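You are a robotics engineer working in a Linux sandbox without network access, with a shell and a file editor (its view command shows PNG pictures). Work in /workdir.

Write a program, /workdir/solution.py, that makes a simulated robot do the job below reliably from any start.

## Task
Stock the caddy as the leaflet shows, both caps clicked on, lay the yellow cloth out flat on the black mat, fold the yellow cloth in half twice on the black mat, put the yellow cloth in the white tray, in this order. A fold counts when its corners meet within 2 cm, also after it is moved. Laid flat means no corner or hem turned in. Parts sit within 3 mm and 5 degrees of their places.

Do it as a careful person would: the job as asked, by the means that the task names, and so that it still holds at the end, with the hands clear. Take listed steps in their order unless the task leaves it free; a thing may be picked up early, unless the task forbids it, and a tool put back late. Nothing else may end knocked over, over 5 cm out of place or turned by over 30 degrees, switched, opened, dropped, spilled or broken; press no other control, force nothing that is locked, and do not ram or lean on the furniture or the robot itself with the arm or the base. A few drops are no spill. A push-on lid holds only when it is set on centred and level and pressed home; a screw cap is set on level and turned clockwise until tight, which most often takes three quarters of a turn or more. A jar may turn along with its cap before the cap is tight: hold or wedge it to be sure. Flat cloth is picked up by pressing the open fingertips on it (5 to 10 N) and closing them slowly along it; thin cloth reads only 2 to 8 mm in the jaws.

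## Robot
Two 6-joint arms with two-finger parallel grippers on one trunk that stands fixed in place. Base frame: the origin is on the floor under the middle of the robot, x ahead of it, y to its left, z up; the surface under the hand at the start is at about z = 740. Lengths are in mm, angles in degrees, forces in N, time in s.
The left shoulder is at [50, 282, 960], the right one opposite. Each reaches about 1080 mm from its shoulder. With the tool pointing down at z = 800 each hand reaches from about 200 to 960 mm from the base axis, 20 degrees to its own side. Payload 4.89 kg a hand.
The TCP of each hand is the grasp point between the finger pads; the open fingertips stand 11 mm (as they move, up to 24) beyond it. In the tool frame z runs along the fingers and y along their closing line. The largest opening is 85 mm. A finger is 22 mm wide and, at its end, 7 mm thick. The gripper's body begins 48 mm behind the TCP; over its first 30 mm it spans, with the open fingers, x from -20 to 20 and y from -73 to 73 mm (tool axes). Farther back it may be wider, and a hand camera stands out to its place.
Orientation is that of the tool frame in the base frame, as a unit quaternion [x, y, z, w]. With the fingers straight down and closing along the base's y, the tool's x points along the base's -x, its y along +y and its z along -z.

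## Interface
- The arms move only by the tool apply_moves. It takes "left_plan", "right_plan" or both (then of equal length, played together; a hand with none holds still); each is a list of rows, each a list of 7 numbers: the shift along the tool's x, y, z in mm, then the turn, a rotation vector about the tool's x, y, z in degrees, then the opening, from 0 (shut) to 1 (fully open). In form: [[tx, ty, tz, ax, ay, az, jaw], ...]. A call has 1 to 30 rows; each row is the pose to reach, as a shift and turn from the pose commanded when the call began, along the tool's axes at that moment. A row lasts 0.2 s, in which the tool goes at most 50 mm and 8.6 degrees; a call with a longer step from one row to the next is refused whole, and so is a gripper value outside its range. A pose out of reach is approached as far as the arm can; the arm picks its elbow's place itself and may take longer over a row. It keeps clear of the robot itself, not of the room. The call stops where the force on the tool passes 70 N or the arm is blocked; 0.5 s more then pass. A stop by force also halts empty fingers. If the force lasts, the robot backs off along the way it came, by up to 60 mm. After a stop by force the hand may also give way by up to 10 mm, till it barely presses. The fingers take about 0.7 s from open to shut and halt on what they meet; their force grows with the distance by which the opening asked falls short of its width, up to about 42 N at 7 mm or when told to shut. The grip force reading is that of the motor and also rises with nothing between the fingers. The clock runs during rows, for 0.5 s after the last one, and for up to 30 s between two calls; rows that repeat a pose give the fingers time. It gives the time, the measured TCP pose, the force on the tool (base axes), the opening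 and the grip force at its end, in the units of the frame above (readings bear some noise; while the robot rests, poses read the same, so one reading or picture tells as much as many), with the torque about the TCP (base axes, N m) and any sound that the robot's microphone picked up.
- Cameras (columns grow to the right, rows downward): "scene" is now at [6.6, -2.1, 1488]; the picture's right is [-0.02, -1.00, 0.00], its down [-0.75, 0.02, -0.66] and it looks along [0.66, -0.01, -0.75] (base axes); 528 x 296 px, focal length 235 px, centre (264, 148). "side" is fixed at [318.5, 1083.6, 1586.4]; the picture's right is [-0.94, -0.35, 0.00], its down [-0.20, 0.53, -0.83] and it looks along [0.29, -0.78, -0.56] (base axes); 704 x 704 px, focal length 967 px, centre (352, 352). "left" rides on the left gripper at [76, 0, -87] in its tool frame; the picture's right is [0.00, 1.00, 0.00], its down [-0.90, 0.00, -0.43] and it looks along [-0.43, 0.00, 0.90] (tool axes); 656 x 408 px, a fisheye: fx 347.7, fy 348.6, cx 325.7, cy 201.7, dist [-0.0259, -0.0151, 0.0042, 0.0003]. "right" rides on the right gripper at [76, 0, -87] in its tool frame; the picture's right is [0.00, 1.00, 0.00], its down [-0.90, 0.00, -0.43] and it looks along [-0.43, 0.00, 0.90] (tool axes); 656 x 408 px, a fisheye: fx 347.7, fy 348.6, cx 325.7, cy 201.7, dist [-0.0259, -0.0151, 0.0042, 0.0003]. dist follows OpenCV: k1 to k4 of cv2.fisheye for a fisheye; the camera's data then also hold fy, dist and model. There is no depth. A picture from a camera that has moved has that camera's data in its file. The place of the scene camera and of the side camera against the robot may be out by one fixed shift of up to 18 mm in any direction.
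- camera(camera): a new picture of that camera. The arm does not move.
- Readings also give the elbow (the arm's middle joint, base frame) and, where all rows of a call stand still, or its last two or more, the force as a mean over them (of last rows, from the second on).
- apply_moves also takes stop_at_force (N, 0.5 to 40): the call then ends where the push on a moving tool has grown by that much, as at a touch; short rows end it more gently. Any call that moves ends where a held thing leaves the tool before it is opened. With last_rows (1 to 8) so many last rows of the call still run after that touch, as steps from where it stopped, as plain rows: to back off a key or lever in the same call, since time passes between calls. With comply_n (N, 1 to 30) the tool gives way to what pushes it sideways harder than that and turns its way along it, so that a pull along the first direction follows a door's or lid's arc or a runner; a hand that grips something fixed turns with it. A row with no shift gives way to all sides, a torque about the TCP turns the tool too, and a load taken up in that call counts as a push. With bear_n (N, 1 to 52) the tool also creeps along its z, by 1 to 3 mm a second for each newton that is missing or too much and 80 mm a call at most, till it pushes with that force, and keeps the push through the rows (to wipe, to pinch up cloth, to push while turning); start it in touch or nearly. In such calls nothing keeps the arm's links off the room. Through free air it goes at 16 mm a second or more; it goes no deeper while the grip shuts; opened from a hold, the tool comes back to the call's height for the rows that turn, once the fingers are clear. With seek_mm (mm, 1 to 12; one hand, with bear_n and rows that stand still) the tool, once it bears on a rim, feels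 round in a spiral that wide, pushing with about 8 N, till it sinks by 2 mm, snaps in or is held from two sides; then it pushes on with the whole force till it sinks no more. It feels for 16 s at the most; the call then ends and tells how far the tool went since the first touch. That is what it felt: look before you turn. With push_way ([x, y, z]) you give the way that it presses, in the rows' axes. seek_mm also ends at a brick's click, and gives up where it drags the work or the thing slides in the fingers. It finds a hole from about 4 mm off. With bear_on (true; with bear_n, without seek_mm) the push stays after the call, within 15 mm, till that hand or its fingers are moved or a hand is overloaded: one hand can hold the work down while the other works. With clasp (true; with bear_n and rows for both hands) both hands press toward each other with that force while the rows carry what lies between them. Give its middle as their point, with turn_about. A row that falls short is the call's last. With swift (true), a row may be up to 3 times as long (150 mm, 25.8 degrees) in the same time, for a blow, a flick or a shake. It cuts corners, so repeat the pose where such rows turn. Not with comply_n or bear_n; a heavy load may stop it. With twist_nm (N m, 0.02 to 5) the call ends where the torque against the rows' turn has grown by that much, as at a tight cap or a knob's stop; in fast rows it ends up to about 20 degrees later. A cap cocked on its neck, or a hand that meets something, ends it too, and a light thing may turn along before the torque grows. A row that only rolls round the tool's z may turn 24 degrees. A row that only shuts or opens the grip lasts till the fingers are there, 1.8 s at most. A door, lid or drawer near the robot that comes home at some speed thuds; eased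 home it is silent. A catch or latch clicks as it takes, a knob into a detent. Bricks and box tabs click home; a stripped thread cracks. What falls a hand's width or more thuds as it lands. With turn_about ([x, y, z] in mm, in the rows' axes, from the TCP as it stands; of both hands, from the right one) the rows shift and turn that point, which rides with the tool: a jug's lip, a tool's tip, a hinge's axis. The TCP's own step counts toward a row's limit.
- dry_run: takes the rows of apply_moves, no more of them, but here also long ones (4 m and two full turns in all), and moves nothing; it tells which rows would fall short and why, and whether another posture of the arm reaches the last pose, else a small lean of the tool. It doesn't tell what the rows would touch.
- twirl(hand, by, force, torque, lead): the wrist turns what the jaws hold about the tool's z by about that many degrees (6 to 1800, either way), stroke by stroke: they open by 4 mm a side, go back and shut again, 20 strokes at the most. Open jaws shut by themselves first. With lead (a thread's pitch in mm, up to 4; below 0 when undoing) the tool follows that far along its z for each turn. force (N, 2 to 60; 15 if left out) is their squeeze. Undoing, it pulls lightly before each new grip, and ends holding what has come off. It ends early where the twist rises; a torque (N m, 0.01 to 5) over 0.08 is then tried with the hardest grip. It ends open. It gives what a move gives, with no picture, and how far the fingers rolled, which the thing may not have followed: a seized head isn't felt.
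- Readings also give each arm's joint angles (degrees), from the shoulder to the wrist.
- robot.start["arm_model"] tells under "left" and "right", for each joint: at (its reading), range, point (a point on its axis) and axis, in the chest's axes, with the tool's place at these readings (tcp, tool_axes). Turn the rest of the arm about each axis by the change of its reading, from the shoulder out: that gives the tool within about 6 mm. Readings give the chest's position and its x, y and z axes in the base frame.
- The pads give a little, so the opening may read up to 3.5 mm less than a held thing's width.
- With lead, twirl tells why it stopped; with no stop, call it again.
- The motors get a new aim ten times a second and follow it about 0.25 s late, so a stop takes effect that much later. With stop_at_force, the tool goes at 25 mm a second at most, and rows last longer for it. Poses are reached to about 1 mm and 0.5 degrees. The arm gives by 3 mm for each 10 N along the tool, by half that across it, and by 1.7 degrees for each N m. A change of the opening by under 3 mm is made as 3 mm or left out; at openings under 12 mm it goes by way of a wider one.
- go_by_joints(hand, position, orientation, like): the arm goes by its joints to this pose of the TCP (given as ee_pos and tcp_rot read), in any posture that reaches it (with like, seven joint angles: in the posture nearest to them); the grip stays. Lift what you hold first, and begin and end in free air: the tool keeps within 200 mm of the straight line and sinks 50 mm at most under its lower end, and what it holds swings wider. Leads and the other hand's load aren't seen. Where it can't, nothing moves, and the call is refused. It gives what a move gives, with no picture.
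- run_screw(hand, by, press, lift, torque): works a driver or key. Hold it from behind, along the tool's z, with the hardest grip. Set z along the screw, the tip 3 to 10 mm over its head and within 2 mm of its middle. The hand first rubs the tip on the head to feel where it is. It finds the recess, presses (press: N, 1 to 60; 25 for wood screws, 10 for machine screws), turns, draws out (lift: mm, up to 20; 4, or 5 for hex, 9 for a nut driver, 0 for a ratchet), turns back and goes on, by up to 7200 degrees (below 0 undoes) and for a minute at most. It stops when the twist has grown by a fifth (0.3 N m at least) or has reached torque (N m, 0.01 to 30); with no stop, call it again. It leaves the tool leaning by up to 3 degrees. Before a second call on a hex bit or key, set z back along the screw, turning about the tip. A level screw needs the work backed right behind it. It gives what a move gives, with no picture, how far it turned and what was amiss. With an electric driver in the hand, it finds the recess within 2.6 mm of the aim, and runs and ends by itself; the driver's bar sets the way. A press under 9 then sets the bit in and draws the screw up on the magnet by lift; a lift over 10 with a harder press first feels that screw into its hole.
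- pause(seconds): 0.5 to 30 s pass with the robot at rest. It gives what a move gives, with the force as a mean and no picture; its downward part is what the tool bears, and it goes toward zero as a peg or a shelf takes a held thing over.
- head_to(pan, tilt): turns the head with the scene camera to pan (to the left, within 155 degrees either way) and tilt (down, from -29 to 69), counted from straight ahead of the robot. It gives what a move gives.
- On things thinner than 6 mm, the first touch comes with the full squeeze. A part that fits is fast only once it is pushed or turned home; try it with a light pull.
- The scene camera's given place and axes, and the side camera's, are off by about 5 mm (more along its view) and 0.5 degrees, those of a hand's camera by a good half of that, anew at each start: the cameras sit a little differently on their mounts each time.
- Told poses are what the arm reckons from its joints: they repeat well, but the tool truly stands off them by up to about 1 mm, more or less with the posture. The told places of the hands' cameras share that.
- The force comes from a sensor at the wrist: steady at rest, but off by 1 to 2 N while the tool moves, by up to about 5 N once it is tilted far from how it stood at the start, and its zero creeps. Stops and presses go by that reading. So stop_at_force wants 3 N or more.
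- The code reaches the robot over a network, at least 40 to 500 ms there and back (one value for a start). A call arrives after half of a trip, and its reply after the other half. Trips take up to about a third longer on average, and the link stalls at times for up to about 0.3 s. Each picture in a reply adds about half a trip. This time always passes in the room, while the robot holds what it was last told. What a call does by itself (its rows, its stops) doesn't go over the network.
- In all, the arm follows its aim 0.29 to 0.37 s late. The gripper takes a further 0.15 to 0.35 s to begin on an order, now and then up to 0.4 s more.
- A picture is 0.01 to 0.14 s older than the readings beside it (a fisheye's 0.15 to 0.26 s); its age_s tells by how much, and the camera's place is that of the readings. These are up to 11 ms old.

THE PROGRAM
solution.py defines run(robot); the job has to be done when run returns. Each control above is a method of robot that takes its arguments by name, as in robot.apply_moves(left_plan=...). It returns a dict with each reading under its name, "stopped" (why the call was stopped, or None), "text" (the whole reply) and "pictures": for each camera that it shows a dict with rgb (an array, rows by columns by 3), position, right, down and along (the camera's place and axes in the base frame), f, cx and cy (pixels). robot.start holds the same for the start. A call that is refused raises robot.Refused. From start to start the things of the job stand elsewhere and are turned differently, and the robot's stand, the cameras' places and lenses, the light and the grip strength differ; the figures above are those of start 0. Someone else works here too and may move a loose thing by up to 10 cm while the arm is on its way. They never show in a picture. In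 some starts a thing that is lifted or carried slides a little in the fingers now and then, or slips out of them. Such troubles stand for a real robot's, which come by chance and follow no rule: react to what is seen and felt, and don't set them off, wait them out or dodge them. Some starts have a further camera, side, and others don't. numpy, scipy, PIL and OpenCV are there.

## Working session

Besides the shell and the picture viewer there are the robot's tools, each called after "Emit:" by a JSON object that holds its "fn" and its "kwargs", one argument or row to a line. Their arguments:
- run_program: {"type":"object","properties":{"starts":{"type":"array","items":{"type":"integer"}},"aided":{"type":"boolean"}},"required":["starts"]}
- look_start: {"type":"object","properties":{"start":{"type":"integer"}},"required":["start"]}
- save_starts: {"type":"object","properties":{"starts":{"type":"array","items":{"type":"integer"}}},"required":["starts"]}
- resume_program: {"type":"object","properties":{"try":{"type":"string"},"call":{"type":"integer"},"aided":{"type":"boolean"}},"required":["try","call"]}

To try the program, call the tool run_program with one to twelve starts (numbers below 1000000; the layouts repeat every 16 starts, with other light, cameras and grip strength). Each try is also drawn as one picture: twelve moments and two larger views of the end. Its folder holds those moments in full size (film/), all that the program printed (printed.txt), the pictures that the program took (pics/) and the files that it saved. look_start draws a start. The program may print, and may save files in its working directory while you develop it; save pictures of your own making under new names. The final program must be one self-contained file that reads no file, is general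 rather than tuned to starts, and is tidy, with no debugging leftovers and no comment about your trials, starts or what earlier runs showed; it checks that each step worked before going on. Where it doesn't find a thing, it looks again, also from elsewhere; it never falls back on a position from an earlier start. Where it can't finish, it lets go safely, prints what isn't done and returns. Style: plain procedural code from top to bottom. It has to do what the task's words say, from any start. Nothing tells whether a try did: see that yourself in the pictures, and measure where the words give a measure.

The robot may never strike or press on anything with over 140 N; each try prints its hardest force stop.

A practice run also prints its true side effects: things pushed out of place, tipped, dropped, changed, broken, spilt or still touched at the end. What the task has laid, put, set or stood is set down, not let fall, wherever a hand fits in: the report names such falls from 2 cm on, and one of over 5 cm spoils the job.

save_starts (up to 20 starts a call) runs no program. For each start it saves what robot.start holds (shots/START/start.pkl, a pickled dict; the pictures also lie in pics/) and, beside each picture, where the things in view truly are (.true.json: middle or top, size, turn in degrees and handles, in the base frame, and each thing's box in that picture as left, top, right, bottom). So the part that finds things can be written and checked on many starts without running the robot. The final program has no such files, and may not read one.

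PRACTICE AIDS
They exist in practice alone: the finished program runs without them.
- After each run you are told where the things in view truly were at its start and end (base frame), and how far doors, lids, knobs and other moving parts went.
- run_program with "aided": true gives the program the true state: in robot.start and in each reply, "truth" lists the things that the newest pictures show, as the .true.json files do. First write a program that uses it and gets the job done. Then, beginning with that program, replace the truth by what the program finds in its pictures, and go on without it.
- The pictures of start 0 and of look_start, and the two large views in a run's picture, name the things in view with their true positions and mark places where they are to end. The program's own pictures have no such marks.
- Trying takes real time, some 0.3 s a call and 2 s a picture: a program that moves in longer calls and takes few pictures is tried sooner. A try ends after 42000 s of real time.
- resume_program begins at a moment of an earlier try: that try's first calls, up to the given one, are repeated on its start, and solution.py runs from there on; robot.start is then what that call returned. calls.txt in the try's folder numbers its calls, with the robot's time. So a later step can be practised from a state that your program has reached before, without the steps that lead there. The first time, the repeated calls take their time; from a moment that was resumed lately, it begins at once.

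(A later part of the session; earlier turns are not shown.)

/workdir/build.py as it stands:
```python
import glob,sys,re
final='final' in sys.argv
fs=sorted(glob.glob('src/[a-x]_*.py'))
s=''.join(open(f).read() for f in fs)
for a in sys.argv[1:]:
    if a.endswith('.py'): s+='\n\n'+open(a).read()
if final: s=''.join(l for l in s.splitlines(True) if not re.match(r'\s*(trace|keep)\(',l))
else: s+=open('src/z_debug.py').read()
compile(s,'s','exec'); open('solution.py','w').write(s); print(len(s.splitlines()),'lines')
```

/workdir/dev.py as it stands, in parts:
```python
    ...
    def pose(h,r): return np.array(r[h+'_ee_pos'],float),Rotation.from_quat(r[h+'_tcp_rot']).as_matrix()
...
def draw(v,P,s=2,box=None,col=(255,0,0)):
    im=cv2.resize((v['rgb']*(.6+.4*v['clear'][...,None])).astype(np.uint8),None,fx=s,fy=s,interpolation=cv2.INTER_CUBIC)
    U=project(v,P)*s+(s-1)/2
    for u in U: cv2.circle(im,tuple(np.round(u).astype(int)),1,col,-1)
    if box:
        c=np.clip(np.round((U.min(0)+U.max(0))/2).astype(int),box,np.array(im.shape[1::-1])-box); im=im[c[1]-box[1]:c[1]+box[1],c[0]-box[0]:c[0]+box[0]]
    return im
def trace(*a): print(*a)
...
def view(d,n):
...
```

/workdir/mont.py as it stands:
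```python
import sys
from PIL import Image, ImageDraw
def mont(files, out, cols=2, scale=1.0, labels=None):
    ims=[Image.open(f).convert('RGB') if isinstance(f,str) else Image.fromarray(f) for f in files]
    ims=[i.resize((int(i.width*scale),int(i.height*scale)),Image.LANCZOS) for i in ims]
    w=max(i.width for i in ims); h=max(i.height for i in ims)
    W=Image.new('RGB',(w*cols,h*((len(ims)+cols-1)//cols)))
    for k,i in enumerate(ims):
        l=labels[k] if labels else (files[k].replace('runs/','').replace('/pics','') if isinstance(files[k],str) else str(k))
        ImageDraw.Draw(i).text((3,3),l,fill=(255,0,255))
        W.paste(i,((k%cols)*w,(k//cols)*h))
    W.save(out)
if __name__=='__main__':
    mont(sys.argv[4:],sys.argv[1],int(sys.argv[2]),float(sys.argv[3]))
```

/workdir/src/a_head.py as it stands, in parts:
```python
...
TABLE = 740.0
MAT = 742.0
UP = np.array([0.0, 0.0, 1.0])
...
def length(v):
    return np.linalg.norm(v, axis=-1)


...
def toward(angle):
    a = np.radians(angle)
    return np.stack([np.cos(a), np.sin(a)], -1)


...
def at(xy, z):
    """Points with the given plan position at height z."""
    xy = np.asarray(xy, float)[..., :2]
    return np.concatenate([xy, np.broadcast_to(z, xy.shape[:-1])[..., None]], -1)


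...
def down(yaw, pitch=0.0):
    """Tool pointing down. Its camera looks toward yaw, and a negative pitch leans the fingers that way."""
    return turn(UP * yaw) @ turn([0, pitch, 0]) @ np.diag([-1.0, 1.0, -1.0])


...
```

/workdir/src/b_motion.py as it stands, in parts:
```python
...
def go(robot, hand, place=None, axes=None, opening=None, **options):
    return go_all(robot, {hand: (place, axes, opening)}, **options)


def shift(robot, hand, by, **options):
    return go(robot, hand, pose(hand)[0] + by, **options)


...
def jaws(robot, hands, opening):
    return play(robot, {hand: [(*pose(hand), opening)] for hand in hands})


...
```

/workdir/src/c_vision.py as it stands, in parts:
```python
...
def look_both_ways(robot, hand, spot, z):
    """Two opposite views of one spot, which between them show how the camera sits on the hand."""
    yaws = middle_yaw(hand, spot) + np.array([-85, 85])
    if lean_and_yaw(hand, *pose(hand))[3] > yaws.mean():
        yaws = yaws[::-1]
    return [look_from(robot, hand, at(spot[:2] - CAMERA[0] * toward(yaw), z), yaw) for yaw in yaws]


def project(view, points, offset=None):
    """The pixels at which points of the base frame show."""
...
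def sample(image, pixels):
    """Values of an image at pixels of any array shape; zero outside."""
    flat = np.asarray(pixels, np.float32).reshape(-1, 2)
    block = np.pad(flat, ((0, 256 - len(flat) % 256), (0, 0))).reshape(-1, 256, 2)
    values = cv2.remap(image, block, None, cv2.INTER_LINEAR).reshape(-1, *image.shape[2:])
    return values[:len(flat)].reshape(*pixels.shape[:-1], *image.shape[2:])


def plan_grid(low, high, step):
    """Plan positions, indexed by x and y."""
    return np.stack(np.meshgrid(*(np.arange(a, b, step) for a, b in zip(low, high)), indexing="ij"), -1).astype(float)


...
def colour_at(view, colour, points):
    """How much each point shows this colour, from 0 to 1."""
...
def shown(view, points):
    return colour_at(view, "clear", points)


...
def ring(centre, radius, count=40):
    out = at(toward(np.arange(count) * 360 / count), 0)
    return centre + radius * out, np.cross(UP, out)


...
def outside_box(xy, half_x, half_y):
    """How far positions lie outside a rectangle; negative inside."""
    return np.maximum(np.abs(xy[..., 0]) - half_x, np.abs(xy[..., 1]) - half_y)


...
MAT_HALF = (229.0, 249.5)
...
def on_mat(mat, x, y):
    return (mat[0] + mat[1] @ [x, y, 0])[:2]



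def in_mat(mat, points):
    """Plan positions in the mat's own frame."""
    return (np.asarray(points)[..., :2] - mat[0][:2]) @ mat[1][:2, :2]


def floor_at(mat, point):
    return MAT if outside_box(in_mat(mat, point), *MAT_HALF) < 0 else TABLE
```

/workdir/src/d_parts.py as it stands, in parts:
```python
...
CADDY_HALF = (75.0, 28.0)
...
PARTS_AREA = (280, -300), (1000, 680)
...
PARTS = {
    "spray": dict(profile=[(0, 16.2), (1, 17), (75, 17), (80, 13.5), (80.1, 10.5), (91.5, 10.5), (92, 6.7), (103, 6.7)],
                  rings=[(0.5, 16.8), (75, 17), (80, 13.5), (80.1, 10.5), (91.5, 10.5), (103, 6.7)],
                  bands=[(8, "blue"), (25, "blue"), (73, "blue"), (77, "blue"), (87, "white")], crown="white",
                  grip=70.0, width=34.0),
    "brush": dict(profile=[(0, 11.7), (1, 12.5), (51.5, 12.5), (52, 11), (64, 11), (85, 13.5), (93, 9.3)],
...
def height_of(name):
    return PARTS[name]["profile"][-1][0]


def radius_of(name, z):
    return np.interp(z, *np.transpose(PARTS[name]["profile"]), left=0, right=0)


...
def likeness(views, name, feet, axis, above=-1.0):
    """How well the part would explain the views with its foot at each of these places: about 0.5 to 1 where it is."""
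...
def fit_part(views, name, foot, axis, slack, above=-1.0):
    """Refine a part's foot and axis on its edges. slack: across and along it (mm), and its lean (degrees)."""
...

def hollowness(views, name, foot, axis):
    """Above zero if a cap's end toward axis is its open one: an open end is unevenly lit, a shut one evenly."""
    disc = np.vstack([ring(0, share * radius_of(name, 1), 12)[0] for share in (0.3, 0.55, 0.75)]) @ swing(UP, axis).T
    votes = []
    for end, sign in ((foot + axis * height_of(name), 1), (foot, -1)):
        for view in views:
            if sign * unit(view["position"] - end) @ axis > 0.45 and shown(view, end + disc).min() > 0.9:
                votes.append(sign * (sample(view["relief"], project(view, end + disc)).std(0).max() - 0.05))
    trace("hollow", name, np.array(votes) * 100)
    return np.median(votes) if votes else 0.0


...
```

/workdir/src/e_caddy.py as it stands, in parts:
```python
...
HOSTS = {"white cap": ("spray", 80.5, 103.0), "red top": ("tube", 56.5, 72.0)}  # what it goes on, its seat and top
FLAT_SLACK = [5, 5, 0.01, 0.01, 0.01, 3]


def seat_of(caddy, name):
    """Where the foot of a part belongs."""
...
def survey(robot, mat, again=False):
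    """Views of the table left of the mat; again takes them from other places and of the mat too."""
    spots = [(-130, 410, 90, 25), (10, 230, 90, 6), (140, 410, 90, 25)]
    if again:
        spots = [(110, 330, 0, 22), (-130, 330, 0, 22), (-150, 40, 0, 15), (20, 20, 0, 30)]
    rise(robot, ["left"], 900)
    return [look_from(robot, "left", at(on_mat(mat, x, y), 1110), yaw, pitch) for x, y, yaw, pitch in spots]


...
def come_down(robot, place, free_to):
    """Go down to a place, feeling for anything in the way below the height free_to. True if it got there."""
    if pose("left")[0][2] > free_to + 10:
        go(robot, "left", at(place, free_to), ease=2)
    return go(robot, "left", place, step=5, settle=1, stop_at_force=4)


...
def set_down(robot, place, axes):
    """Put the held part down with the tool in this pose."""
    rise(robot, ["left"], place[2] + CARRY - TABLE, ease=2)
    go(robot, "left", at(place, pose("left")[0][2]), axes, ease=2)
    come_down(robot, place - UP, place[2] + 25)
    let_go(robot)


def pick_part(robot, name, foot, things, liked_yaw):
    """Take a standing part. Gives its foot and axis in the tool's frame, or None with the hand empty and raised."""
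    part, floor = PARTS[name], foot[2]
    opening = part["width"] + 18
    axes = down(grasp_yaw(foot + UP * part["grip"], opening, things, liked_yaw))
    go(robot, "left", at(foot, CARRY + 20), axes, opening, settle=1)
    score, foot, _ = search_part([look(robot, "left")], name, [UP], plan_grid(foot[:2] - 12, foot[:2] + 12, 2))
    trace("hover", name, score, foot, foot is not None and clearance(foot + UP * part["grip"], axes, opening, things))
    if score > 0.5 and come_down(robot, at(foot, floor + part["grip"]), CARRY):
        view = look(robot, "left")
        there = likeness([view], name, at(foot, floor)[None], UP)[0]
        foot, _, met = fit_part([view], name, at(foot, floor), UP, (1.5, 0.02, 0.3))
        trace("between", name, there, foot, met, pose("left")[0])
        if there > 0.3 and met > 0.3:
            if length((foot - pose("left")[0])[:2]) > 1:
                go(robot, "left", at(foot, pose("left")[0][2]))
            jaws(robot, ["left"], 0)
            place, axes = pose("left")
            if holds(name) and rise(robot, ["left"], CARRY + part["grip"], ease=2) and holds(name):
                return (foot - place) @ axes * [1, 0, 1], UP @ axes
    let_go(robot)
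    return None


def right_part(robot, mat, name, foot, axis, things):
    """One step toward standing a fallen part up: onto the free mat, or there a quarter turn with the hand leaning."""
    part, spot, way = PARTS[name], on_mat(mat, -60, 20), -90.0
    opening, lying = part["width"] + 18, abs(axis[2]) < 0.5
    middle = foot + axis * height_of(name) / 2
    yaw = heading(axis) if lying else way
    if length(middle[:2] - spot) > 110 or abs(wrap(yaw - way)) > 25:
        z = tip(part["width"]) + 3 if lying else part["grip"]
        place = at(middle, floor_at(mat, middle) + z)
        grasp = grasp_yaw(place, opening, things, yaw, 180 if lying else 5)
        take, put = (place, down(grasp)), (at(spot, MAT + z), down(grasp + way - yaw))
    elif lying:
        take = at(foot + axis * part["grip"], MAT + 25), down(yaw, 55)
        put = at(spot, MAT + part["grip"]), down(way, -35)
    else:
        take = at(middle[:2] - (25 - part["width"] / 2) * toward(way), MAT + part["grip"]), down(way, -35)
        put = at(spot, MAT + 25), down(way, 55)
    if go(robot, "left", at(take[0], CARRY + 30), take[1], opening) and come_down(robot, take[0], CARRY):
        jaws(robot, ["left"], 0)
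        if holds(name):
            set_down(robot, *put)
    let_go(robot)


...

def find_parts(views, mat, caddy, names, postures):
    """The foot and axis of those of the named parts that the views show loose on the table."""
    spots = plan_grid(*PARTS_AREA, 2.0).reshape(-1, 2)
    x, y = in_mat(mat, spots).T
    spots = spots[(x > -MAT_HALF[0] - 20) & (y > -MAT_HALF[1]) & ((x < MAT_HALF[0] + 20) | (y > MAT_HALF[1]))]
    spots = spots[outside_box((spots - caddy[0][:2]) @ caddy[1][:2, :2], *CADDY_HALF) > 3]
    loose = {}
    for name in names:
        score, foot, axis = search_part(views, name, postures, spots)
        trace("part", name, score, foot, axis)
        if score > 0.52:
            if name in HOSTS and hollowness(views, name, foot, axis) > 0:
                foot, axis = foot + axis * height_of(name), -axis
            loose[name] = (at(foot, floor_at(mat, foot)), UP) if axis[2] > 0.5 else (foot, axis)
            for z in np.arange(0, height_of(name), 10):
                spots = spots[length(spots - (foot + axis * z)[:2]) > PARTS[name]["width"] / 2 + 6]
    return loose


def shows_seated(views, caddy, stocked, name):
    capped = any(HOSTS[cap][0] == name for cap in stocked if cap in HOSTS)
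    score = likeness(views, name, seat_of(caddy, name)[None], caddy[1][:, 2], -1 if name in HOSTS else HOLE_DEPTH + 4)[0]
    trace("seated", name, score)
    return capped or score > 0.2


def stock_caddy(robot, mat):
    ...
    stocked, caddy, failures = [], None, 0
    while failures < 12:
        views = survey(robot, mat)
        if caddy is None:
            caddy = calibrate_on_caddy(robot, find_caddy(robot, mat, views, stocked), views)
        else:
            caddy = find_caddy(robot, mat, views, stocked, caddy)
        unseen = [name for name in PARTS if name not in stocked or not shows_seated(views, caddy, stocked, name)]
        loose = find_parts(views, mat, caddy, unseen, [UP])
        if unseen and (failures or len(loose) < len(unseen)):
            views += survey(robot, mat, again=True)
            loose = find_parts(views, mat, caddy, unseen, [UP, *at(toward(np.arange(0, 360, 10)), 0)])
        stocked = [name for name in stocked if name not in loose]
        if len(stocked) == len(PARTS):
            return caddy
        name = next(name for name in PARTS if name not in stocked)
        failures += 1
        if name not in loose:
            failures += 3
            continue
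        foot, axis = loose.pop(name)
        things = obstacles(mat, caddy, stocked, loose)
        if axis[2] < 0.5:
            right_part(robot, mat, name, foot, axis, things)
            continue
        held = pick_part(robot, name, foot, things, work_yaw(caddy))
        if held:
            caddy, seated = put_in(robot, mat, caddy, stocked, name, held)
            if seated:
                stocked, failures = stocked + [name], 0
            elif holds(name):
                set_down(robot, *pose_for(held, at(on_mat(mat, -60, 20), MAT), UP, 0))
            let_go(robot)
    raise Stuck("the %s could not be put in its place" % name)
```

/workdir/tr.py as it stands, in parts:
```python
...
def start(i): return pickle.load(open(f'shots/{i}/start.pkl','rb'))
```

Emit:
{"fn": "run_program", "kwargs": {
  "starts": [112,113,119],
  "aided": true
}}

```text
start 112: the program ran to its end; ended at 420 s after 224 calls; force stops 0; side effects: none; picture: runs/020_start112/film.png
truly, at the start (base frame, mm): cleaning caddy middle [785.0, 333.0, 756.0], turned 168.0 degrees; screen spray middle [548.0, 345.0, 792.0], turned -125.0 degrees; dusting brush middle [615.0, 270.0, 787.0], turned -102.0 degrees; swab tube middle [493.0, 355.0, 773.0], turned 165.0 degrees; spray cap middle [620.0, 320.0, 754.0], turned 44.0 degrees; swab tube top middle [571.0, 399.0, 750.0], turned -161.0 degrees; yellow cloth middle [924.0, -416.0, 759.0], its own corners [[915.0, -433.0, 741.0], [1016.0, -378.0, 741.0], [949.0, -462.0, 773.0], [812.0, -466.0, 741.0]], 23% lying open; black mat top [683.0, -21.0, 742.0], turned -91.0 degrees; white tray top [604.0, -384.0, 744.0], turned -91.0 degrees; white tray middle [604.0, -384.0, 752.0], turned -91.0 degrees;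 bit packet middle [669.0, -566.0, 748.0], turned -5.0 degrees; pick tin middle [764.0, -568.0, 748.0], turned -91.0 degrees; battery packet middle [549.0, -563.0, 748.0], turned 2.0 degrees; leaflet middle [1033.0, 67.0, 873.0], turned -91.0 degrees
truly, at the end (base frame, mm): cleaning caddy middle [785.0, 333.0, 756.0], turned 168.0 degrees; screen spray middle [782.0, -33.0, 794.0], turned -120.0 degrees; dusting brush middle [615.0, 270.0, 787.0], turned -102.0 degrees; swab tube middle [493.0, 355.0, 773.0], turned 165.0 degrees; spray cap middle [785.0, 127.0, 756.0], turned 45.0 degrees; swab tube top middle [784.0, 47.0, 752.0], turned -165.0 degrees; yellow cloth middle [924.0, -416.0, 759.0], its own corners [[915.0, -433.0, 741.0], [1016.0, -378.0, 741.0], [949.0, -462.0, 773.0], [812.0, -466.0, 741.0]], 23% lying open; black mat top [683.0, -21.0, 742.0], turned -91.0 degrees; white tray top [604.0, -384.0, 744.0], turned -91.0 degrees; leaflet middle [1033.0, 67.0, 873.0], turned -91.0 degrees; battery packet middle [549.0, -563.0, 748.0], turned 2.0 degrees; white tray middle [604.0, -384.0, 752.0], turned -91.0 degrees; bit packet middle [669.0, -566.0, 748.0], turned -5.0 degrees; teal kit box right front ear middle [512.0, -744.0, 741.0], turned to -0.0 degrees (shut 90.0, open 0.0); teal kit box inner wall middle [641.0, -689.0, 741.0], turned to -0.0 degrees (shut 90.0, open 0.0); teal kit box wall top middle [641.0, -718.0, 741.0], turned to -0.0 degrees (shut 90.0, open 0.0)
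truly, parts that move: teal kit box right front ear turns from 90 (shut) to 0 (open) degrees: -0 at the start, -0 to -0 on the way, -0 at the end; teal kit box inner wall turns from 90 (shut) to 0 (open) degrees: -0 at the start, -0 to -0 on the way, -0 at the end; teal kit box wall top turns from 90 (shut) to 0 (open) degrees: -0 at the start, -0 to -0 on the way, -0 at the end

start 113: the program crashed; ended at 169 s after 79 calls; force stops 0; side effects: none; picture: runs/020_start113/film.png
truly, at the start (base frame, mm): cleaning caddy middle [785.0, 301.0, 756.0], turned 97.0 degrees; screen spray middle [609.0, 378.0, 792.0], turned -163.0 degrees; dusting brush middle [498.0, 273.0, 787.0], turned -13.0 degrees; swab tube middle [697.0, 299.0, 773.0], turned -139.0 degrees; spray cap middle [516.0, 366.0, 754.0], turned -176.0 degrees; swab tube top middle [608.0, 277.0, 750.0], turned -98.0 degrees; yellow cloth middle [972.0, -387.0, 757.0], its own corners [[955.0, -403.0, 741.0], [1066.0, -358.0, 741.0], [1033.0, -310.0, 741.0], [826.0, -426.0, 741.0]], 32% lying open; black mat top [704.0, -37.0, 742.0], turned -88.0 degrees; white tray top [649.0, -404.0, 744.0], turned -88.0 degrees; white tray middle [649.0, -404.0, 752.0], turned -88.0 degrees; bit packet middle [726.0, -581.0, 748.0], turned -2.0 degrees; battery packet middle [606.0, -586.0, 748.0], turned 5.0 degrees; pick tin middle [821.0, -578.0, 748.0], turned -88.0 degrees
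truly, at the end (base frame, mm): 
truly, parts that move: teal kit box right front ear turns from 90 (shut) to 0 (open) degrees: -0 at the start, -0 to -0 on the way, -0 at the end
Traceback (most recent call last):
  File "solution.py", line 1005, in run
    _run(_Spy(robot))
    ~~~~^^^^^^^^^^^^^
  File "solution.py", line 963, in run
    held = pick_part(robot, name, at(c, MAT), things, 0)
                                  ~~^^^^^^^^
  File "solution.py", line 53, in at
    xy = np.asarray(xy, float)[..., :2]
         ~~~~~~~~~~~~~~~~~~~~~^^^^^^^^^
IndexError: too many indices for array: array is 0-dimensional, but 1 were indexed

start 119: the program ran to its end; ended at 426 s after 223 calls; force stops 0; side effects: none; picture: runs/020_start119/film.png
truly, at the start (base frame, mm): cleaning caddy middle [762.0, 356.0, 756.0], turned -176.0 degrees; screen spray middle [602.0, 297.0, 792.0], turned -162.0 degrees; dusting brush middle [596.0, 376.0, 787.0], turned -50.0 degrees; swab tube middle [529.0, 302.0, 773.0], turned -17.0 degrees; spray cap middle [476.0, 247.0, 754.0], turned -140.0 degrees; swab tube top middle [539.0, 361.0, 750.0], turned 76.0 degrees; yellow cloth middle [883.0, -337.0, 763.0], its own corners [[873.0, -345.0, 741.0], [982.0, -318.0, 742.0], [879.0, -392.0, 774.0], [778.0, -367.0, 741.0]], 23% lying open; black mat top [697.0, -37.0, 742.0], turned -90.0 degrees; white tray top [626.0, -402.0, 744.0], turned -90.0 degrees; white tray middle [626.0, -402.0, 752.0], turned -90.0 degrees; battery packet middle [576.0, -582.0, 748.0], turned 3.0 degrees; bit packet middle [696.0, -582.0, 748.0], turned -4.0 degrees; pick tin middle [791.0, -583.0, 748.0], turned -90.0 degrees
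truly, at the end (base frame, mm): cleaning caddy middle [762.0, 356.0, 756.0], turned -176.0 degrees; screen spray middle [602.0, 297.0, 792.0], turned -162.0 degrees; dusting brush middle [596.0, 376.0, 787.0], turned -50.0 degrees; swab tube middle [796.0, -47.0, 775.0], turned -5.0 degrees; spray cap middle [796.0, 113.0, 756.0], turned -139.0 degrees; swab tube top middle [797.0, 33.0, 752.0], turned 83.0 degrees; yellow cloth middle [883.0, -337.0, 763.0], its own corners [[873.0, -345.0, 741.0], [982.0, -318.0, 742.0], [879.0, -392.0, 774.0], [778.0, -367.0, 741.0]], 23% lying open; black mat top [697.0, -37.0, 742.0], turned -90.0 degrees; white tray top [626.0, -402.0, 744.0], turned -90.0 degrees; leaflet middle [1052.0, 12.0, 873.0], turned -90.0 degrees; white tray middle [626.0, -402.0, 752.0], turned -90.0 degrees; battery packet middle [576.0, -582.0, 748.0], turned 3.0 degrees; bit packet middle [696.0, -582.0, 748.0], turned -4.0 degrees; teal kit box right front ear middle [542.0, -764.0, 741.0], turned to -0.0 degrees (shut 90.0, open 0.0); teal kit box inner wall middle [670.0, -706.0, 741.0], turned to -0.0 degrees (shut 90.0, open 0.0)
truly, parts that move: teal kit box right front ear turns from 90 (shut) to 0 (open) degrees: -0 at the start, -0 to -0 on the way, -0 at the end; teal kit box inner wall turns from 90 (shut) to 0 (open) degrees: -0 at the start, -0 to -0 on the way, -0 at the end
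```

```bash
cd /workdir && for s in 112 113 119; do echo == $s; awk '/CAM/{n=$1} /TRUE/{print n,$0}' runs/020_start$s/log.txt | sed "s/# TRUE {'name'://; s/'size': \[[^]]*\],//; s/'foot_top.*//; s/'centre'://" ; grep -c approached runs/020_start$s/log.txt; done;  grep -v "CAM" runs/020_start113/log.txt | sed -n '/STEP white cap 1/,$p' | cut -c1-170 | head -42
```

```text
== 112
27    'spray cap',  [623.0, 1.0, 756.0],  'yaw': 43.0, 'tilt': 0, 
44    'spray cap',  [623.0, 16.0, 756.0],  'yaw': 0.0, 'tilt': 90, 
70    'spray cap',  [623.0, -11.0, 756.0],  'yaw': 45.0, 'tilt': 0, 
102    'swab tube top',  [622.0, 0.0, 752.0],  'yaw': -160.0, 'tilt': 0, 
119    'swab tube top',  [624.0, 20.0, 754.0],  'yaw': -180.0, 'tilt': 90, 
136    'swab tube top',  [623.0, -12.0, 752.0],  'yaw': -165.0, 'tilt': 0, 
160    'screen spray',  [623.0, 2.0, 794.0],  'yaw': -125.0, 'tilt': 0, 
177    'screen spray',  [622.0, 20.0, 759.0],  'yaw': 179.0, 'tilt': 90, 
203    'screen spray',  [623.0, -8.0, 794.0],  'yaw': -120.0, 'tilt': 0, 
8
== 113
27    'spray cap',  [686.0, -36.0, 756.0],  'yaw': -34.0, 'tilt': 180, 
44    'spray cap',  [642.0, -7.0, 755.0],  'yaw': 1.0, 'tilt': 89, 
4
== 119
27    'spray cap',  [637.0, -17.0, 756.0],  'yaw': -139.0, 'tilt': 0, 
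44    'spray cap',  [637.0, -1.0, 756.0],  'yaw': -180.0, 'tilt': 90, 
70    'spray cap',  [637.0, -29.0, 756.0],  'yaw': -139.0, 'tilt': 0, 
102    'swab tube top',  [637.0, -17.0, 752.0],  'yaw': 77.0, 'tilt': 0, 
119    'swab tube top',  [637.0, 1.0, 754.0],  'yaw': 0.0, 'tilt': 90, 
136    'swab tube top',  [637.0, -30.0, 752.0],  'yaw': 83.0, 'tilt': 0, 
159    'swab tube',  [636.0, -17.0, 775.0],  'yaw': -17.0, 'tilt': 0, 
176    'swab tube',  [635.0, 11.0, 752.0],  'yaw': 0.0, 'tilt': 90, 
202    'swab tube',  [637.0, -33.0, 775.0],  'yaw': -5.0, 'tilt': 0, 
8
  # STEP white cap 1
28 right_part 10 t68 2s l [686.6, -24.4, 896.5] F[0, 0, 1] w44.7 g0  
29 right_part/come_down 2 t69 1s l [685.2, -24.8, 866.5] F[0, 0, 0] w44.7 g0  
30 right_part/come_down 21 t74 3s l [685.9, -24.6, 770.5] F[0, -1, 0] w44.7 g0  
31 right_part/jaws 1 t76 2s l [686.0, -24.6, 770.7] F[0, -1, 0] w26.7 g21  
32 set_down/rise 4 t78 2s l [686.0, -24.7, 892.8] F[0, -2, 0] w26.4 g21  
33 right_part/set_down 12 t82 5s l [641.8, -19.1, 893.5] F[0, 0, 1] w26.1 g21  
34 set_down/come_down 4 t83 2s l [641.6, -19.7, 791.6] F[0, 1, 1] w26.1 g21  
35 set_down/come_down 7 t86 3s l [641.8, -19.3, 765.6] F[0, 1, 1] w26.1 g21  
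36 let_go/jaws 1 t87 1s l [641.8, -19.3, 765.7] F[0, 1, 1] w42.3 g0  
37 let_go/rise 5 t89 1s l [641.9, -19.8, 890.5] F[-1, 1, 0] w42.3 g0  
38 look_both_ways 12 t92 2s l [641.8, -19.2, 878.1] F[0, 0, 1] w42.3 g0  
40 look_both_ways 23 t98 4s l [641.8, -19.4, 877.2] F[0, 0, 0] w42.3 g0  
42  10 t102 2s l [642.0, -19.8, 878.2] F[1, 0, 0] w42.3 g0  
  # TRUE {'name': 'spray cap', 'centre': [642.0, -7.0, 755.0], 'size': [27.0, 27.0, 28.0], 'yaw': 1.0, 'tilt': 89, 'foot_top_z': [736.0, 774.0]}
45 survey/rise 1 t104 1s l [642.0, -19.8, 900.0] F[0, 0, 1] w42.3 g0  
46 survey 11 t107 2s l [826.7, 279.6, 996.2] F[0, 0, 1] w42.3 g0   left hand out of reach, approached as fa
48 survey 8 t110 2s l [597.5, 288.2, 1001.9] F[0, 0, 1] w42.3 g0  
50 survey 9 t113 2s l [601.6, -3.7, 1006.1] F[1, 0, 0] w42.3 g0  
52 survey 6 t116 1s l [702.1, -11.8, 999.1] F[0, 0, 1] w42.3 g0   left hand out of reach, approached as fa
  # STEP white cap 2
54 right_part 19 t121 3s l [641.2, -21.7, 897.0] F[0, 0, 1] w45.6 g0  
55 right_part/come_down 2 t122 1s l [642.4, -21.5, 865.3] F[-1, 1, 0] w45.6 g0  
56 right_part/come_down 21 t127 4s l [641.5, -22.3, 767.2] F[0, 1, 1] w45.6 g0  
57 right_part/jaws 1 t129 2s l [641.5, -22.3, 767.3] F[0, 1, 1] w26.1 g21  
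58 set_down/rise 4 t131 3s l [642.1, -22.8, 896.5] F[0, 0, 1] w26.1 g22  
59 right_part/set_down 12 t134 5s l [641.4, -19.2, 897.1] F[0, 0, 0] w26.1 g21  
60 set_down/come_down 4 t136 2s l [641.7, -20.1, 795.9] F[0, -1, 1] w26.1 g21  
61 set_down/come_down 7 t138 3s l [641.8, -19.1, 771.4] F[-1, 0, 5] w26.1 g21  
62 let_go/jaws 1 t140 2s l [641.8, -19.1, 771.3] F[0, -1, 0] w42.3 g0  
63 let_go/rise 5 t142 1s l [642.1, -19.4, 888.5] F[0, -1, 1] w42.3 g0  
64 look_both_ways 9 t145 2s l [641.3, -19.8, 878.7] F[0, 0, 1] w42.3 g0  
66 look_both_ways 23 t151 3s l [642.3, -19.7, 877.3] F[0, 0, 1] w42.3 g0  
68  10 t154 2s l [641.1, -19.4, 878.3] F[0, 0, 0] w42.3 g0  
71 survey/rise 1 t157 1s l [641.3, -19.6, 899.8] F[0, 0, 0] w42.3 g0  
72 survey 11 t160 2s l [827.5, 279.2, 996.8] F[0, 0, 0] w42.3 g0   left hand out of reach, approached as fa
74 survey 8 t163 2s l [596.8, 288.0, 1000.0] F[0, 1, 2] w42.3 g0  
76 survey 9 t166 2s l [601.6, -3.1, 1006.6] F[0, 0, 2] w42.3 g0  
78 survey 6 t168 1s l [702.4, -11.6, 999.0] F[0, 0, 1] w42.3 g0   left hand out of reach, approached as fa
```

```bash
cd /workdir && sed -n '/STEP white cap 0/,/STEP white cap 1/p' runs/020_start113/log.txt | cut -c1-220; grep -E "^(65|67|69|70|7[3579]) " runs/020_start113/log.txt | cut -c1-200; cat > t9.py <<'E'
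from dev import *
ims=[]
for d,n,c in (('112',39,[623,16,756]),('112',41,[623,16,756]),('112',43,[623,16,756]),('112',65,[623,-11,756]),('113',27,[686,-36,756]),('113',65,[641,-30,756]),('113',67,[641,-30,756]),('113',77,[641,-30,756]),('112',114,[624,20,754]),('112',116,[624,20,754]),('112',118,[624,20,754]),('112',131,[623,-12,752]),('119',114,[637,1,754]),('119',116,[637,1,754]),('119',133,[637,-30,752]),('119',175,[635,11,752])):
    v=view('020_start'+d,n); ims.append(draw(v,np.array([c],float),3,(150,150)))
mont(ims,'v/a.png',4)
E
python3 t9.py
```

```text
  # STEP white cap 0
17 right_part 20 t43 5s l [517.4, 365.2, 895.2] F[0, 0, 0] w45.3 g0  
18 right_part/come_down 2 t45 1s l [516.2, 365.7, 865.8] F[0, 0, 1] w45.3 g0  
19 right_part/come_down 21 t50 3s l [516.6, 366.5, 768.9] F[0, -1, 0] w45.3 g0  
20 right_part/jaws 1 t52 2s l [516.7, 366.5, 769.0] F[0, 0, 1] w26.4 g21  
21 set_down/rise 4 t54 2s l [516.1, 366.7, 897.3] F[0, 0, 1] w26.4 g20  
22 right_part/set_down 11 t57 4s l [640.3, -20.2, 896.0] F[0, 1, 0] w0.0 g17 row 11 (left hand): the held thing left the tool; the commanded  thud
23 set_down/come_down 4 t59 2s l [641.9, -19.6, 796.5] F[0, 0, 0] w0.0 g17  
24 set_down/come_down 7 t61 2s l [641.8, -19.5, 769.8] F[0, 1, 1] w0.0 g17  
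25 let_go/jaws 1 t63 1s l [641.8, -19.5, 769.9] F[0, 1, 0] w15.9 g0  
26 let_go/rise 5 t65 1s l [641.4, -19.3, 889.2] F[0, 0, 0] w15.9 g0  
27 CAM left tru ('spray cap', [686, -36, 756], 180)
  # TRUE {'name': 'spray cap', 'centre': [686.0, -36.0, 756.0], 'size': [27.0, 27.0, 28.0], 'yaw': -34.0, 'tilt': 180, 'foot_top_z': [742.0, 770.0]}
  # STEP white cap 1
65 CAM left look_both_ways
67 CAM left look_both_ways
69 CAM left 
70 CAM left tru
73 CAM left survey
75 CAM left survey
77 CAM left survey
79 CAM left survey
```

View /workdir/v/a.png

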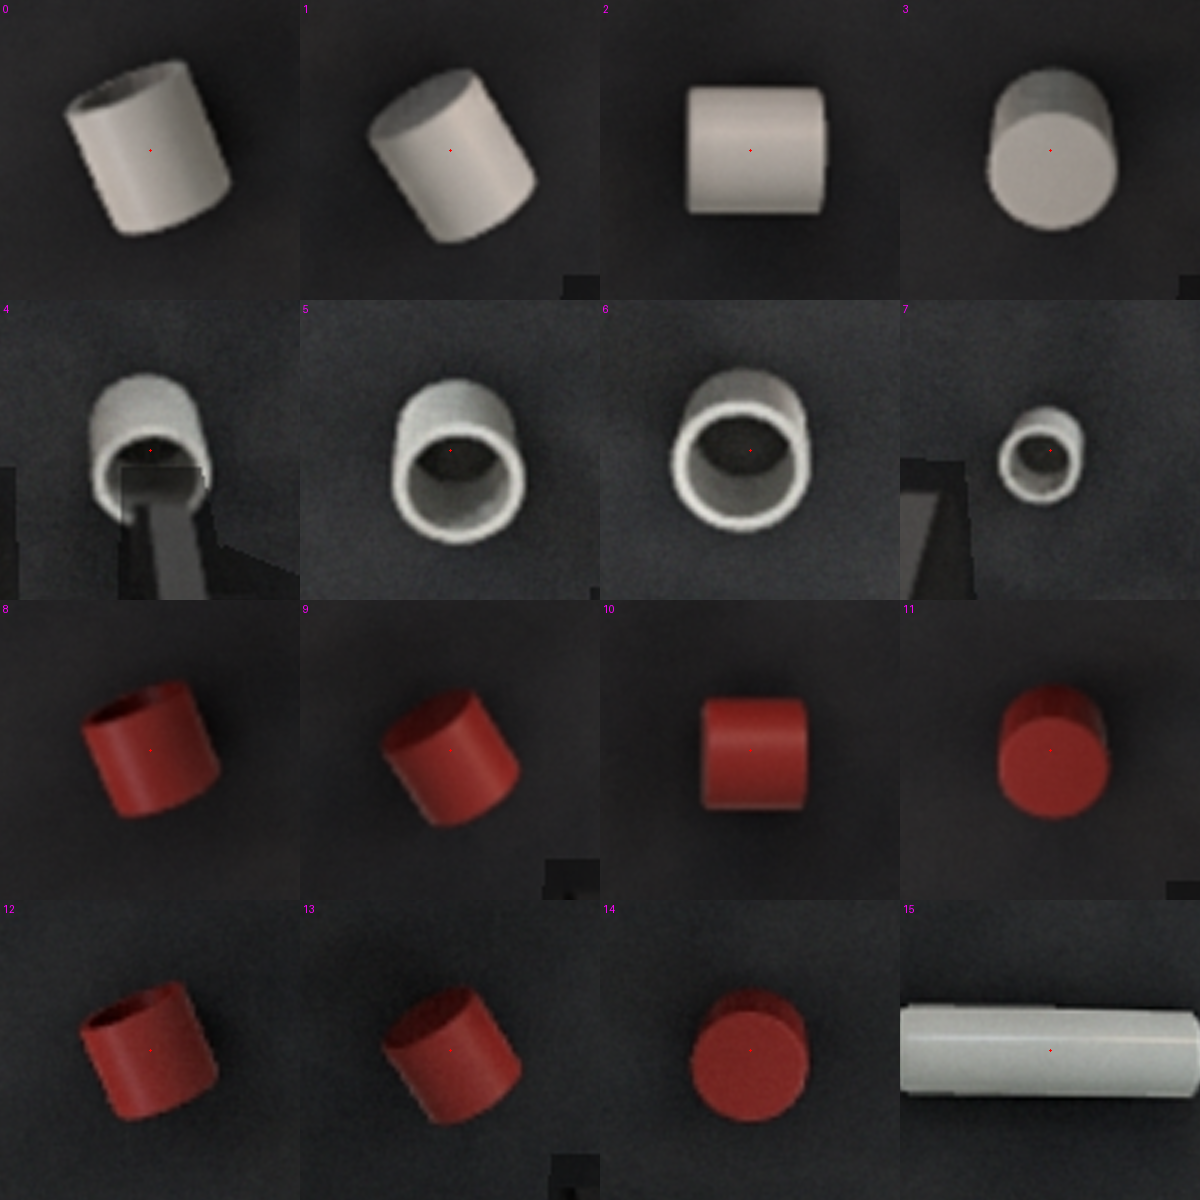

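```bash
cd /workdir && python3 - <<'E'
s=open('src/d_parts.py').read()
a=s.index('def hollowness')
s=s[:a]+'''def is_hollow(views, name, foot):
    """Whether a standing cap has its open end up: its inside is unevenly lit, while its top is even."""
    disc = np.vstack([ring(foot + UP * height_of(name), share * radius_of(name, 1), 12)[0] for share in (0.3, 0.5, 0.7)])
    levels = [np.percentile(sample(view["smooth"], project(view, disc)).sum(1), (10, 90)) for view in views]
    trace("hollow", name, levels)
    return np.mean([low / high for low, high in levels]) < 0.72


def top_places(views, name, spots, z):
    """Those spots at height z that have the colour of the part's top, with table or mat around them."""
    points = at(spots.reshape(-1, 2), z)
    rim = ring(0, radius_of(name, height_of(name)) - 1, 4)[0]
    shares = [sum(colour_at(view, PARTS[name]["crown"], points + off) for view in views) for off in (0, *rim)]
    points = points[np.maximum(shares[0], np.mean(shares[1:], 0) / 2) > 0.6 * min(len(views), 3) / 3]
    around = at(points[:, None, :2] + 30 * toward(np.arange(0, 360, 45)), TABLE)
    ground = sum(colour_at(view, colour, around).sum(1) for view in views for colour in ("wood", "black"))
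    return points[ground > 0.3 * sum(shown(view, around).sum(1) for view in views)]


def search_part(views, name, spots, lying=False):
    """The best (score, foot, axis) for a part that stands, or lies, on the table with its top over one of the spots."""
    top, guesses = height_of(name), []
    tops = top_places(views, name, spots, TABLE + (PARTS[name]["width"] / 2 if lying else top - 3))
    for axis in at(toward(np.arange(0, 360, 10)), 0) if lying else [UP]:
        feet = tops - axis * (top - 3)
        scores = likeness(views, name, feet, axis)
        for _ in range(4):
            if len(feet):
                guesses.append((scores.max(), feet[scores.argmax()], axis))
                apart = length(feet - feet[scores.argmax()]) > 15
                feet, scores = feet[apart], scores[apart]
    best = 0.0, None, None
    for score, foot, axis in sorted(guesses, key=lambda guess: -guess[0])[:8 if lying else 4]:
        foot, axis, met = fit_part(views, name, foot, axis, (2, 2, 4) if lying else (3, 0.1, 0.01))
        if (score + met) / 2 > best[0]:
            best = (score + met) / 2, foot, axis
    return best


def search_fallen(views, name, spots):
    return max((search_part(views, name, spots, lying) for lying in (False, True)), key=lambda found: found[0])
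'''
open('src/d_parts.py','w').write(s)
s=open('src/e_caddy.py').read()
s=s.replace('name, [UP], plan_grid(foot','name, plan_grid(foot')
a=s.index('def find_parts'); b=s.index('def shows_seated')
s=s[:a]+'''def find_parts(views, mat, caddy, names, search):
    """The foot and axis of those of the named parts that the views show loose on the table."""
    spots = plan_grid(*PARTS_AREA, 2.0).reshape(-1, 2)
    x, y = in_mat(mat, spots).T
    spots = spots[(x > -MAT_HALF[0] - 20) & (y > -MAT_HALF[1]) & ((x < MAT_HALF[0] + 20) | (y > MAT_HALF[1]))]
    spots = spots[outside_box((spots - caddy[0][:2]) @ caddy[1][:2, :2], *CADDY_HALF) > 3]
    loose = {}
    for name in names:
        score, foot, axis = search(views, name, spots)
        trace("part", name, score, foot, axis)
        if score > 0.5:
            loose[name] = foot, axis
            for z in np.arange(0, height_of(name), 10):
                spots = spots[length(spots - (foot + axis * z)[:2]) > PARTS[name]["width"] / 2 + 6]
    return loose


def inspect_part(robot, name, foot, axis):
    """Look closely at a part that may have fallen. Gives its foot and axis."""
    middle = (foot + axis * height_of(name) / 2)[:2]
    views = look_both_ways(robot, "left", middle, 975)
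    score, *found = search_fallen(views, name, plan_grid(middle - 70, middle + 70, 2))
    trace("inspected", name, score, *found)
    if score > 0.45:
        foot, axis = found
    if name in HOSTS and axis[2] > 0.5 and is_hollow(views, name, foot):
        return foot + UP * height_of(name), -UP
    if name in HOSTS and axis[2] < 0.5 and axis[:2] @ toward(RIGHTING_YAW) < 0:
        return foot + axis * height_of(name), -axis
    return foot, axis


'''+s[b:]
s=s.replace("unseen, [UP])","unseen, search_part)").replace("unseen, [UP, *at(toward(np.arange(0, 360, 10)), 0)])","unseen, search_fallen)")
s=s.replace('''        foot, axis = loose.pop(name)
        things''','''        foot, axis = inspect_part(robot, name, *loose.pop(name)) if doubtful else loose.pop(name)
        things''').replace('''        if unseen and (failures or len(loose) < len(unseen)):
''','''        doubtful = failures or len(loose) < len(unseen)
        if doubtful:
''').replace("held = pick_part(robot, name, foot, things,","held = pick_part(robot, name, at(foot, floor_at(mat, foot)), things,")
s=s.replace("on_mat(mat, -60, 20), -90.0","on_mat(mat, *FREE_SPOT), RIGHTING_YAW").replace("on_mat(mat, -60, 20)","on_mat(mat, *FREE_SPOT)")
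s=s.replace("put = at(spot, MAT + 25), down(way, 55)","put = at(spot, MAT + 25), down(way + 180, 55)")
s=s.replace("FLAT_SLACK = [5, 5, 0.01, 0.01, 0.01, 3]\n","FLAT_SLACK = [5, 5, 0.01, 0.01, 0.01, 3]\nFREE_SPOT = (-60, -40)  # where on the mat a fallen part is stood up again\nRIGHTING_YAW = -90.0  # and the way its top is laid for that\n")
s=s.replace("spots = [(110, 330, 0, 22), (-130, 330, 0, 22), (-150, 40, 0, 15), (20, 20, 0, 30)]","spots = [(80, 330, 0, 8), (-130, 330, 0, 22), (-130, 0, 0, 18), (20, 20, 0, 10)]")
s=s.replace('''    go(robot, "left", at(place, pose("left")[0][2]), axes, ease=2)
    come_down(robot, place - UP, place[2] + 25)
''','''    if go(robot, "left", at(place, pose("left")[0][2]), axes, ease=2):
        come_down(robot, place - UP, place[2] + 25)
''')
open('src/e_caddy.py','w').write(s)
E
cat > t9.py <<'E'
from dev import *
import time
for d,ns,name,c in (('112',(39,41),'white cap',[623,16]),('112',(65,67),'white cap',[623,-11]),('113',(65,67),'white cap',[641,-30]),('112',(114,116),'red top',[624,20]),('112',(131,133),'red top',[623,-12]),('119',(114,116),'red top',[637,1]),('119',(131,133),'red top',[637,-30]),('119',(171,173),'tube',[635,11]),('112',(172,174),'spray',[622,20]),('113',(73,75,77,79),'white cap',[641,-30]),('112',(179,181,183,185),'spray',[622,20]),('119',(178,180,182,184),'tube',[635,11])):
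    try: V=[view('020_start'+d,n) for n in ns]
    except IndexError: V=[view('020_start'+d,n+1) for n in ns]
    t=time.time(); c=np.array(c); r=[search_part(V,name,plan_grid(c-70,c+70,2),l) for l in (0,1)]
    print(d,name,c,[(round(float(s),2),f is not None and (f+a*height_of(name)/2).round(),a) for s,f,a in r],'%.1fs'%(time.time()-t))
    if r[0][0]>r[1][0] and len(V)==2: print(is_hollow(V,name,r[0][1]))
E
python3 t9.py | sed 's/array//g'
```

```text
112 white cap [623  16] [(0.51, ([623.,  17., 754.]), ([ 0., -0.,  1.])), (0.96, ([623.,  17., 756.]), ([-0.01, -1.  , -0.01]))] 0.8s
112 white cap [623 -11] [(0.78, ([624., -10., 754.]), ([-0.,  0.,  1.])), (0.62, ([624., -10., 755.]), ([0.43, 0.9 , 0.09]))] 0.8s
hollow white cap [([441.05, 457.23]), ([471.5 , 488.16])]
False
113 white cap [641 -30] [(0.68, ([642., -31., 754.]), ([-0.,  0.,  1.])), (0.54, ([641., -30., 752.]), ([-0.98,  0.17,  0.04]))] 0.9s
hollow white cap [([ 84.17, 305.42]), ([ 94.43, 249.64])]
True
112 red top [624  20] [(0.57, ([625.,  23., 751.]), ([ 0., -0.,  1.])), (0.97, ([625.,  21., 755.]), ([0.  , 1.  , 0.02]))] 0.8s
112 red top [623 -12] [(0.79, ([624., -11., 751.]), ([-0.,  0.,  1.])), (0.68, ([624., -12., 751.]), ([0.43, 0.9 , 0.02]))] 0.9s
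hollow red top [([185.89, 199.93]), ([200.16, 210.86])]
False
119 red top [637   1] [(0.57, ([637.,   4., 751.]), ([0., 0., 1.])), (0.96, ([637.,   2., 755.]), ([0.  , 1.  , 0.02]))] 0.9s
119 red top [637 -30] [(0.8, ([637., -30., 751.]), ([-0., -0.,  1.])), (0.7, ([637., -30., 751.]), ([ 0.3 ,  0.95, -0.02]))] 0.9s
hollow red top [([194.28, 206.37]), ([184.29, 197.24])]
False
119 tube [635  11] [(0.25, ([635.,  -9., 776.]), ([-0., -0.,  1.])), (0.93, ([635.,   8., 753.]), ([-0.  , -1.  ,  0.01]))] 0.8s
112 spray [622  20] [(0.27, ([631.,  29., 792.]), ([-0., -0.,  1.])), (0.87, ([623.,  21., 760.]), ([-0.01, -1.  , -0.02]))] 1.6s
113 white cap [641 -30] [(0.71, ([642., -34., 754.]), ([ 0., -0.,  1.])), (0.66, ([642., -31., 759.]), ([0.42, 0.91, 0.08]))] 1.6s
112 spray [622  20] [(0.23, ([610.,  54., 791.]), ([-0., -0.,  1.])), (0.84, ([623.,  21., 758.]), ([-0.01, -1.  , -0.01]))] 2.9s
119 tube [635  11] [(0.22, ([635., -12., 776.]), ([-0.,  0.,  1.])), (0.87, ([635.,   8., 751.]), ([-0.  , -1.  ,  0.01]))] 1.7s
```

```bash
cd /workdir && python3 - <<'E'
s=open('src/d_parts.py').read()
s=s.replace('''    return max((search_part(views, name, spots, lying) for lying in (False, True)), key=lambda found: found[0])
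''','''    standing, lying = search_part(views, name, spots), search_part(views, name, spots, lying=True)
    return lying if lying[0] > standing[0] + 0.1 else standing
''')
open('src/d_parts.py','w').write(s)
E
cat > x_drop.py <<'E'
_pick = pick_part
_dropped = []
def pick_part(robot, name, foot, things, liked):
    h = _pick(robot, name, foot, things, liked)
    k = int(abs(robot.start['left_ee_pos'][0]) * 10) % 5
    if h and name not in _dropped and list(PARTS).index(name) in (k, (k + 2) % 5, (k + 3) % 5):
        _dropped.append(name); trace('DROP', name)
        shift(robot, 'left', [0, -50, 0]); jaws(robot, ['left'], 60); jaws(robot, ['left'], 0)
    return h
E
python3 build.py x_drop.py
```

```text
1006 lines
```

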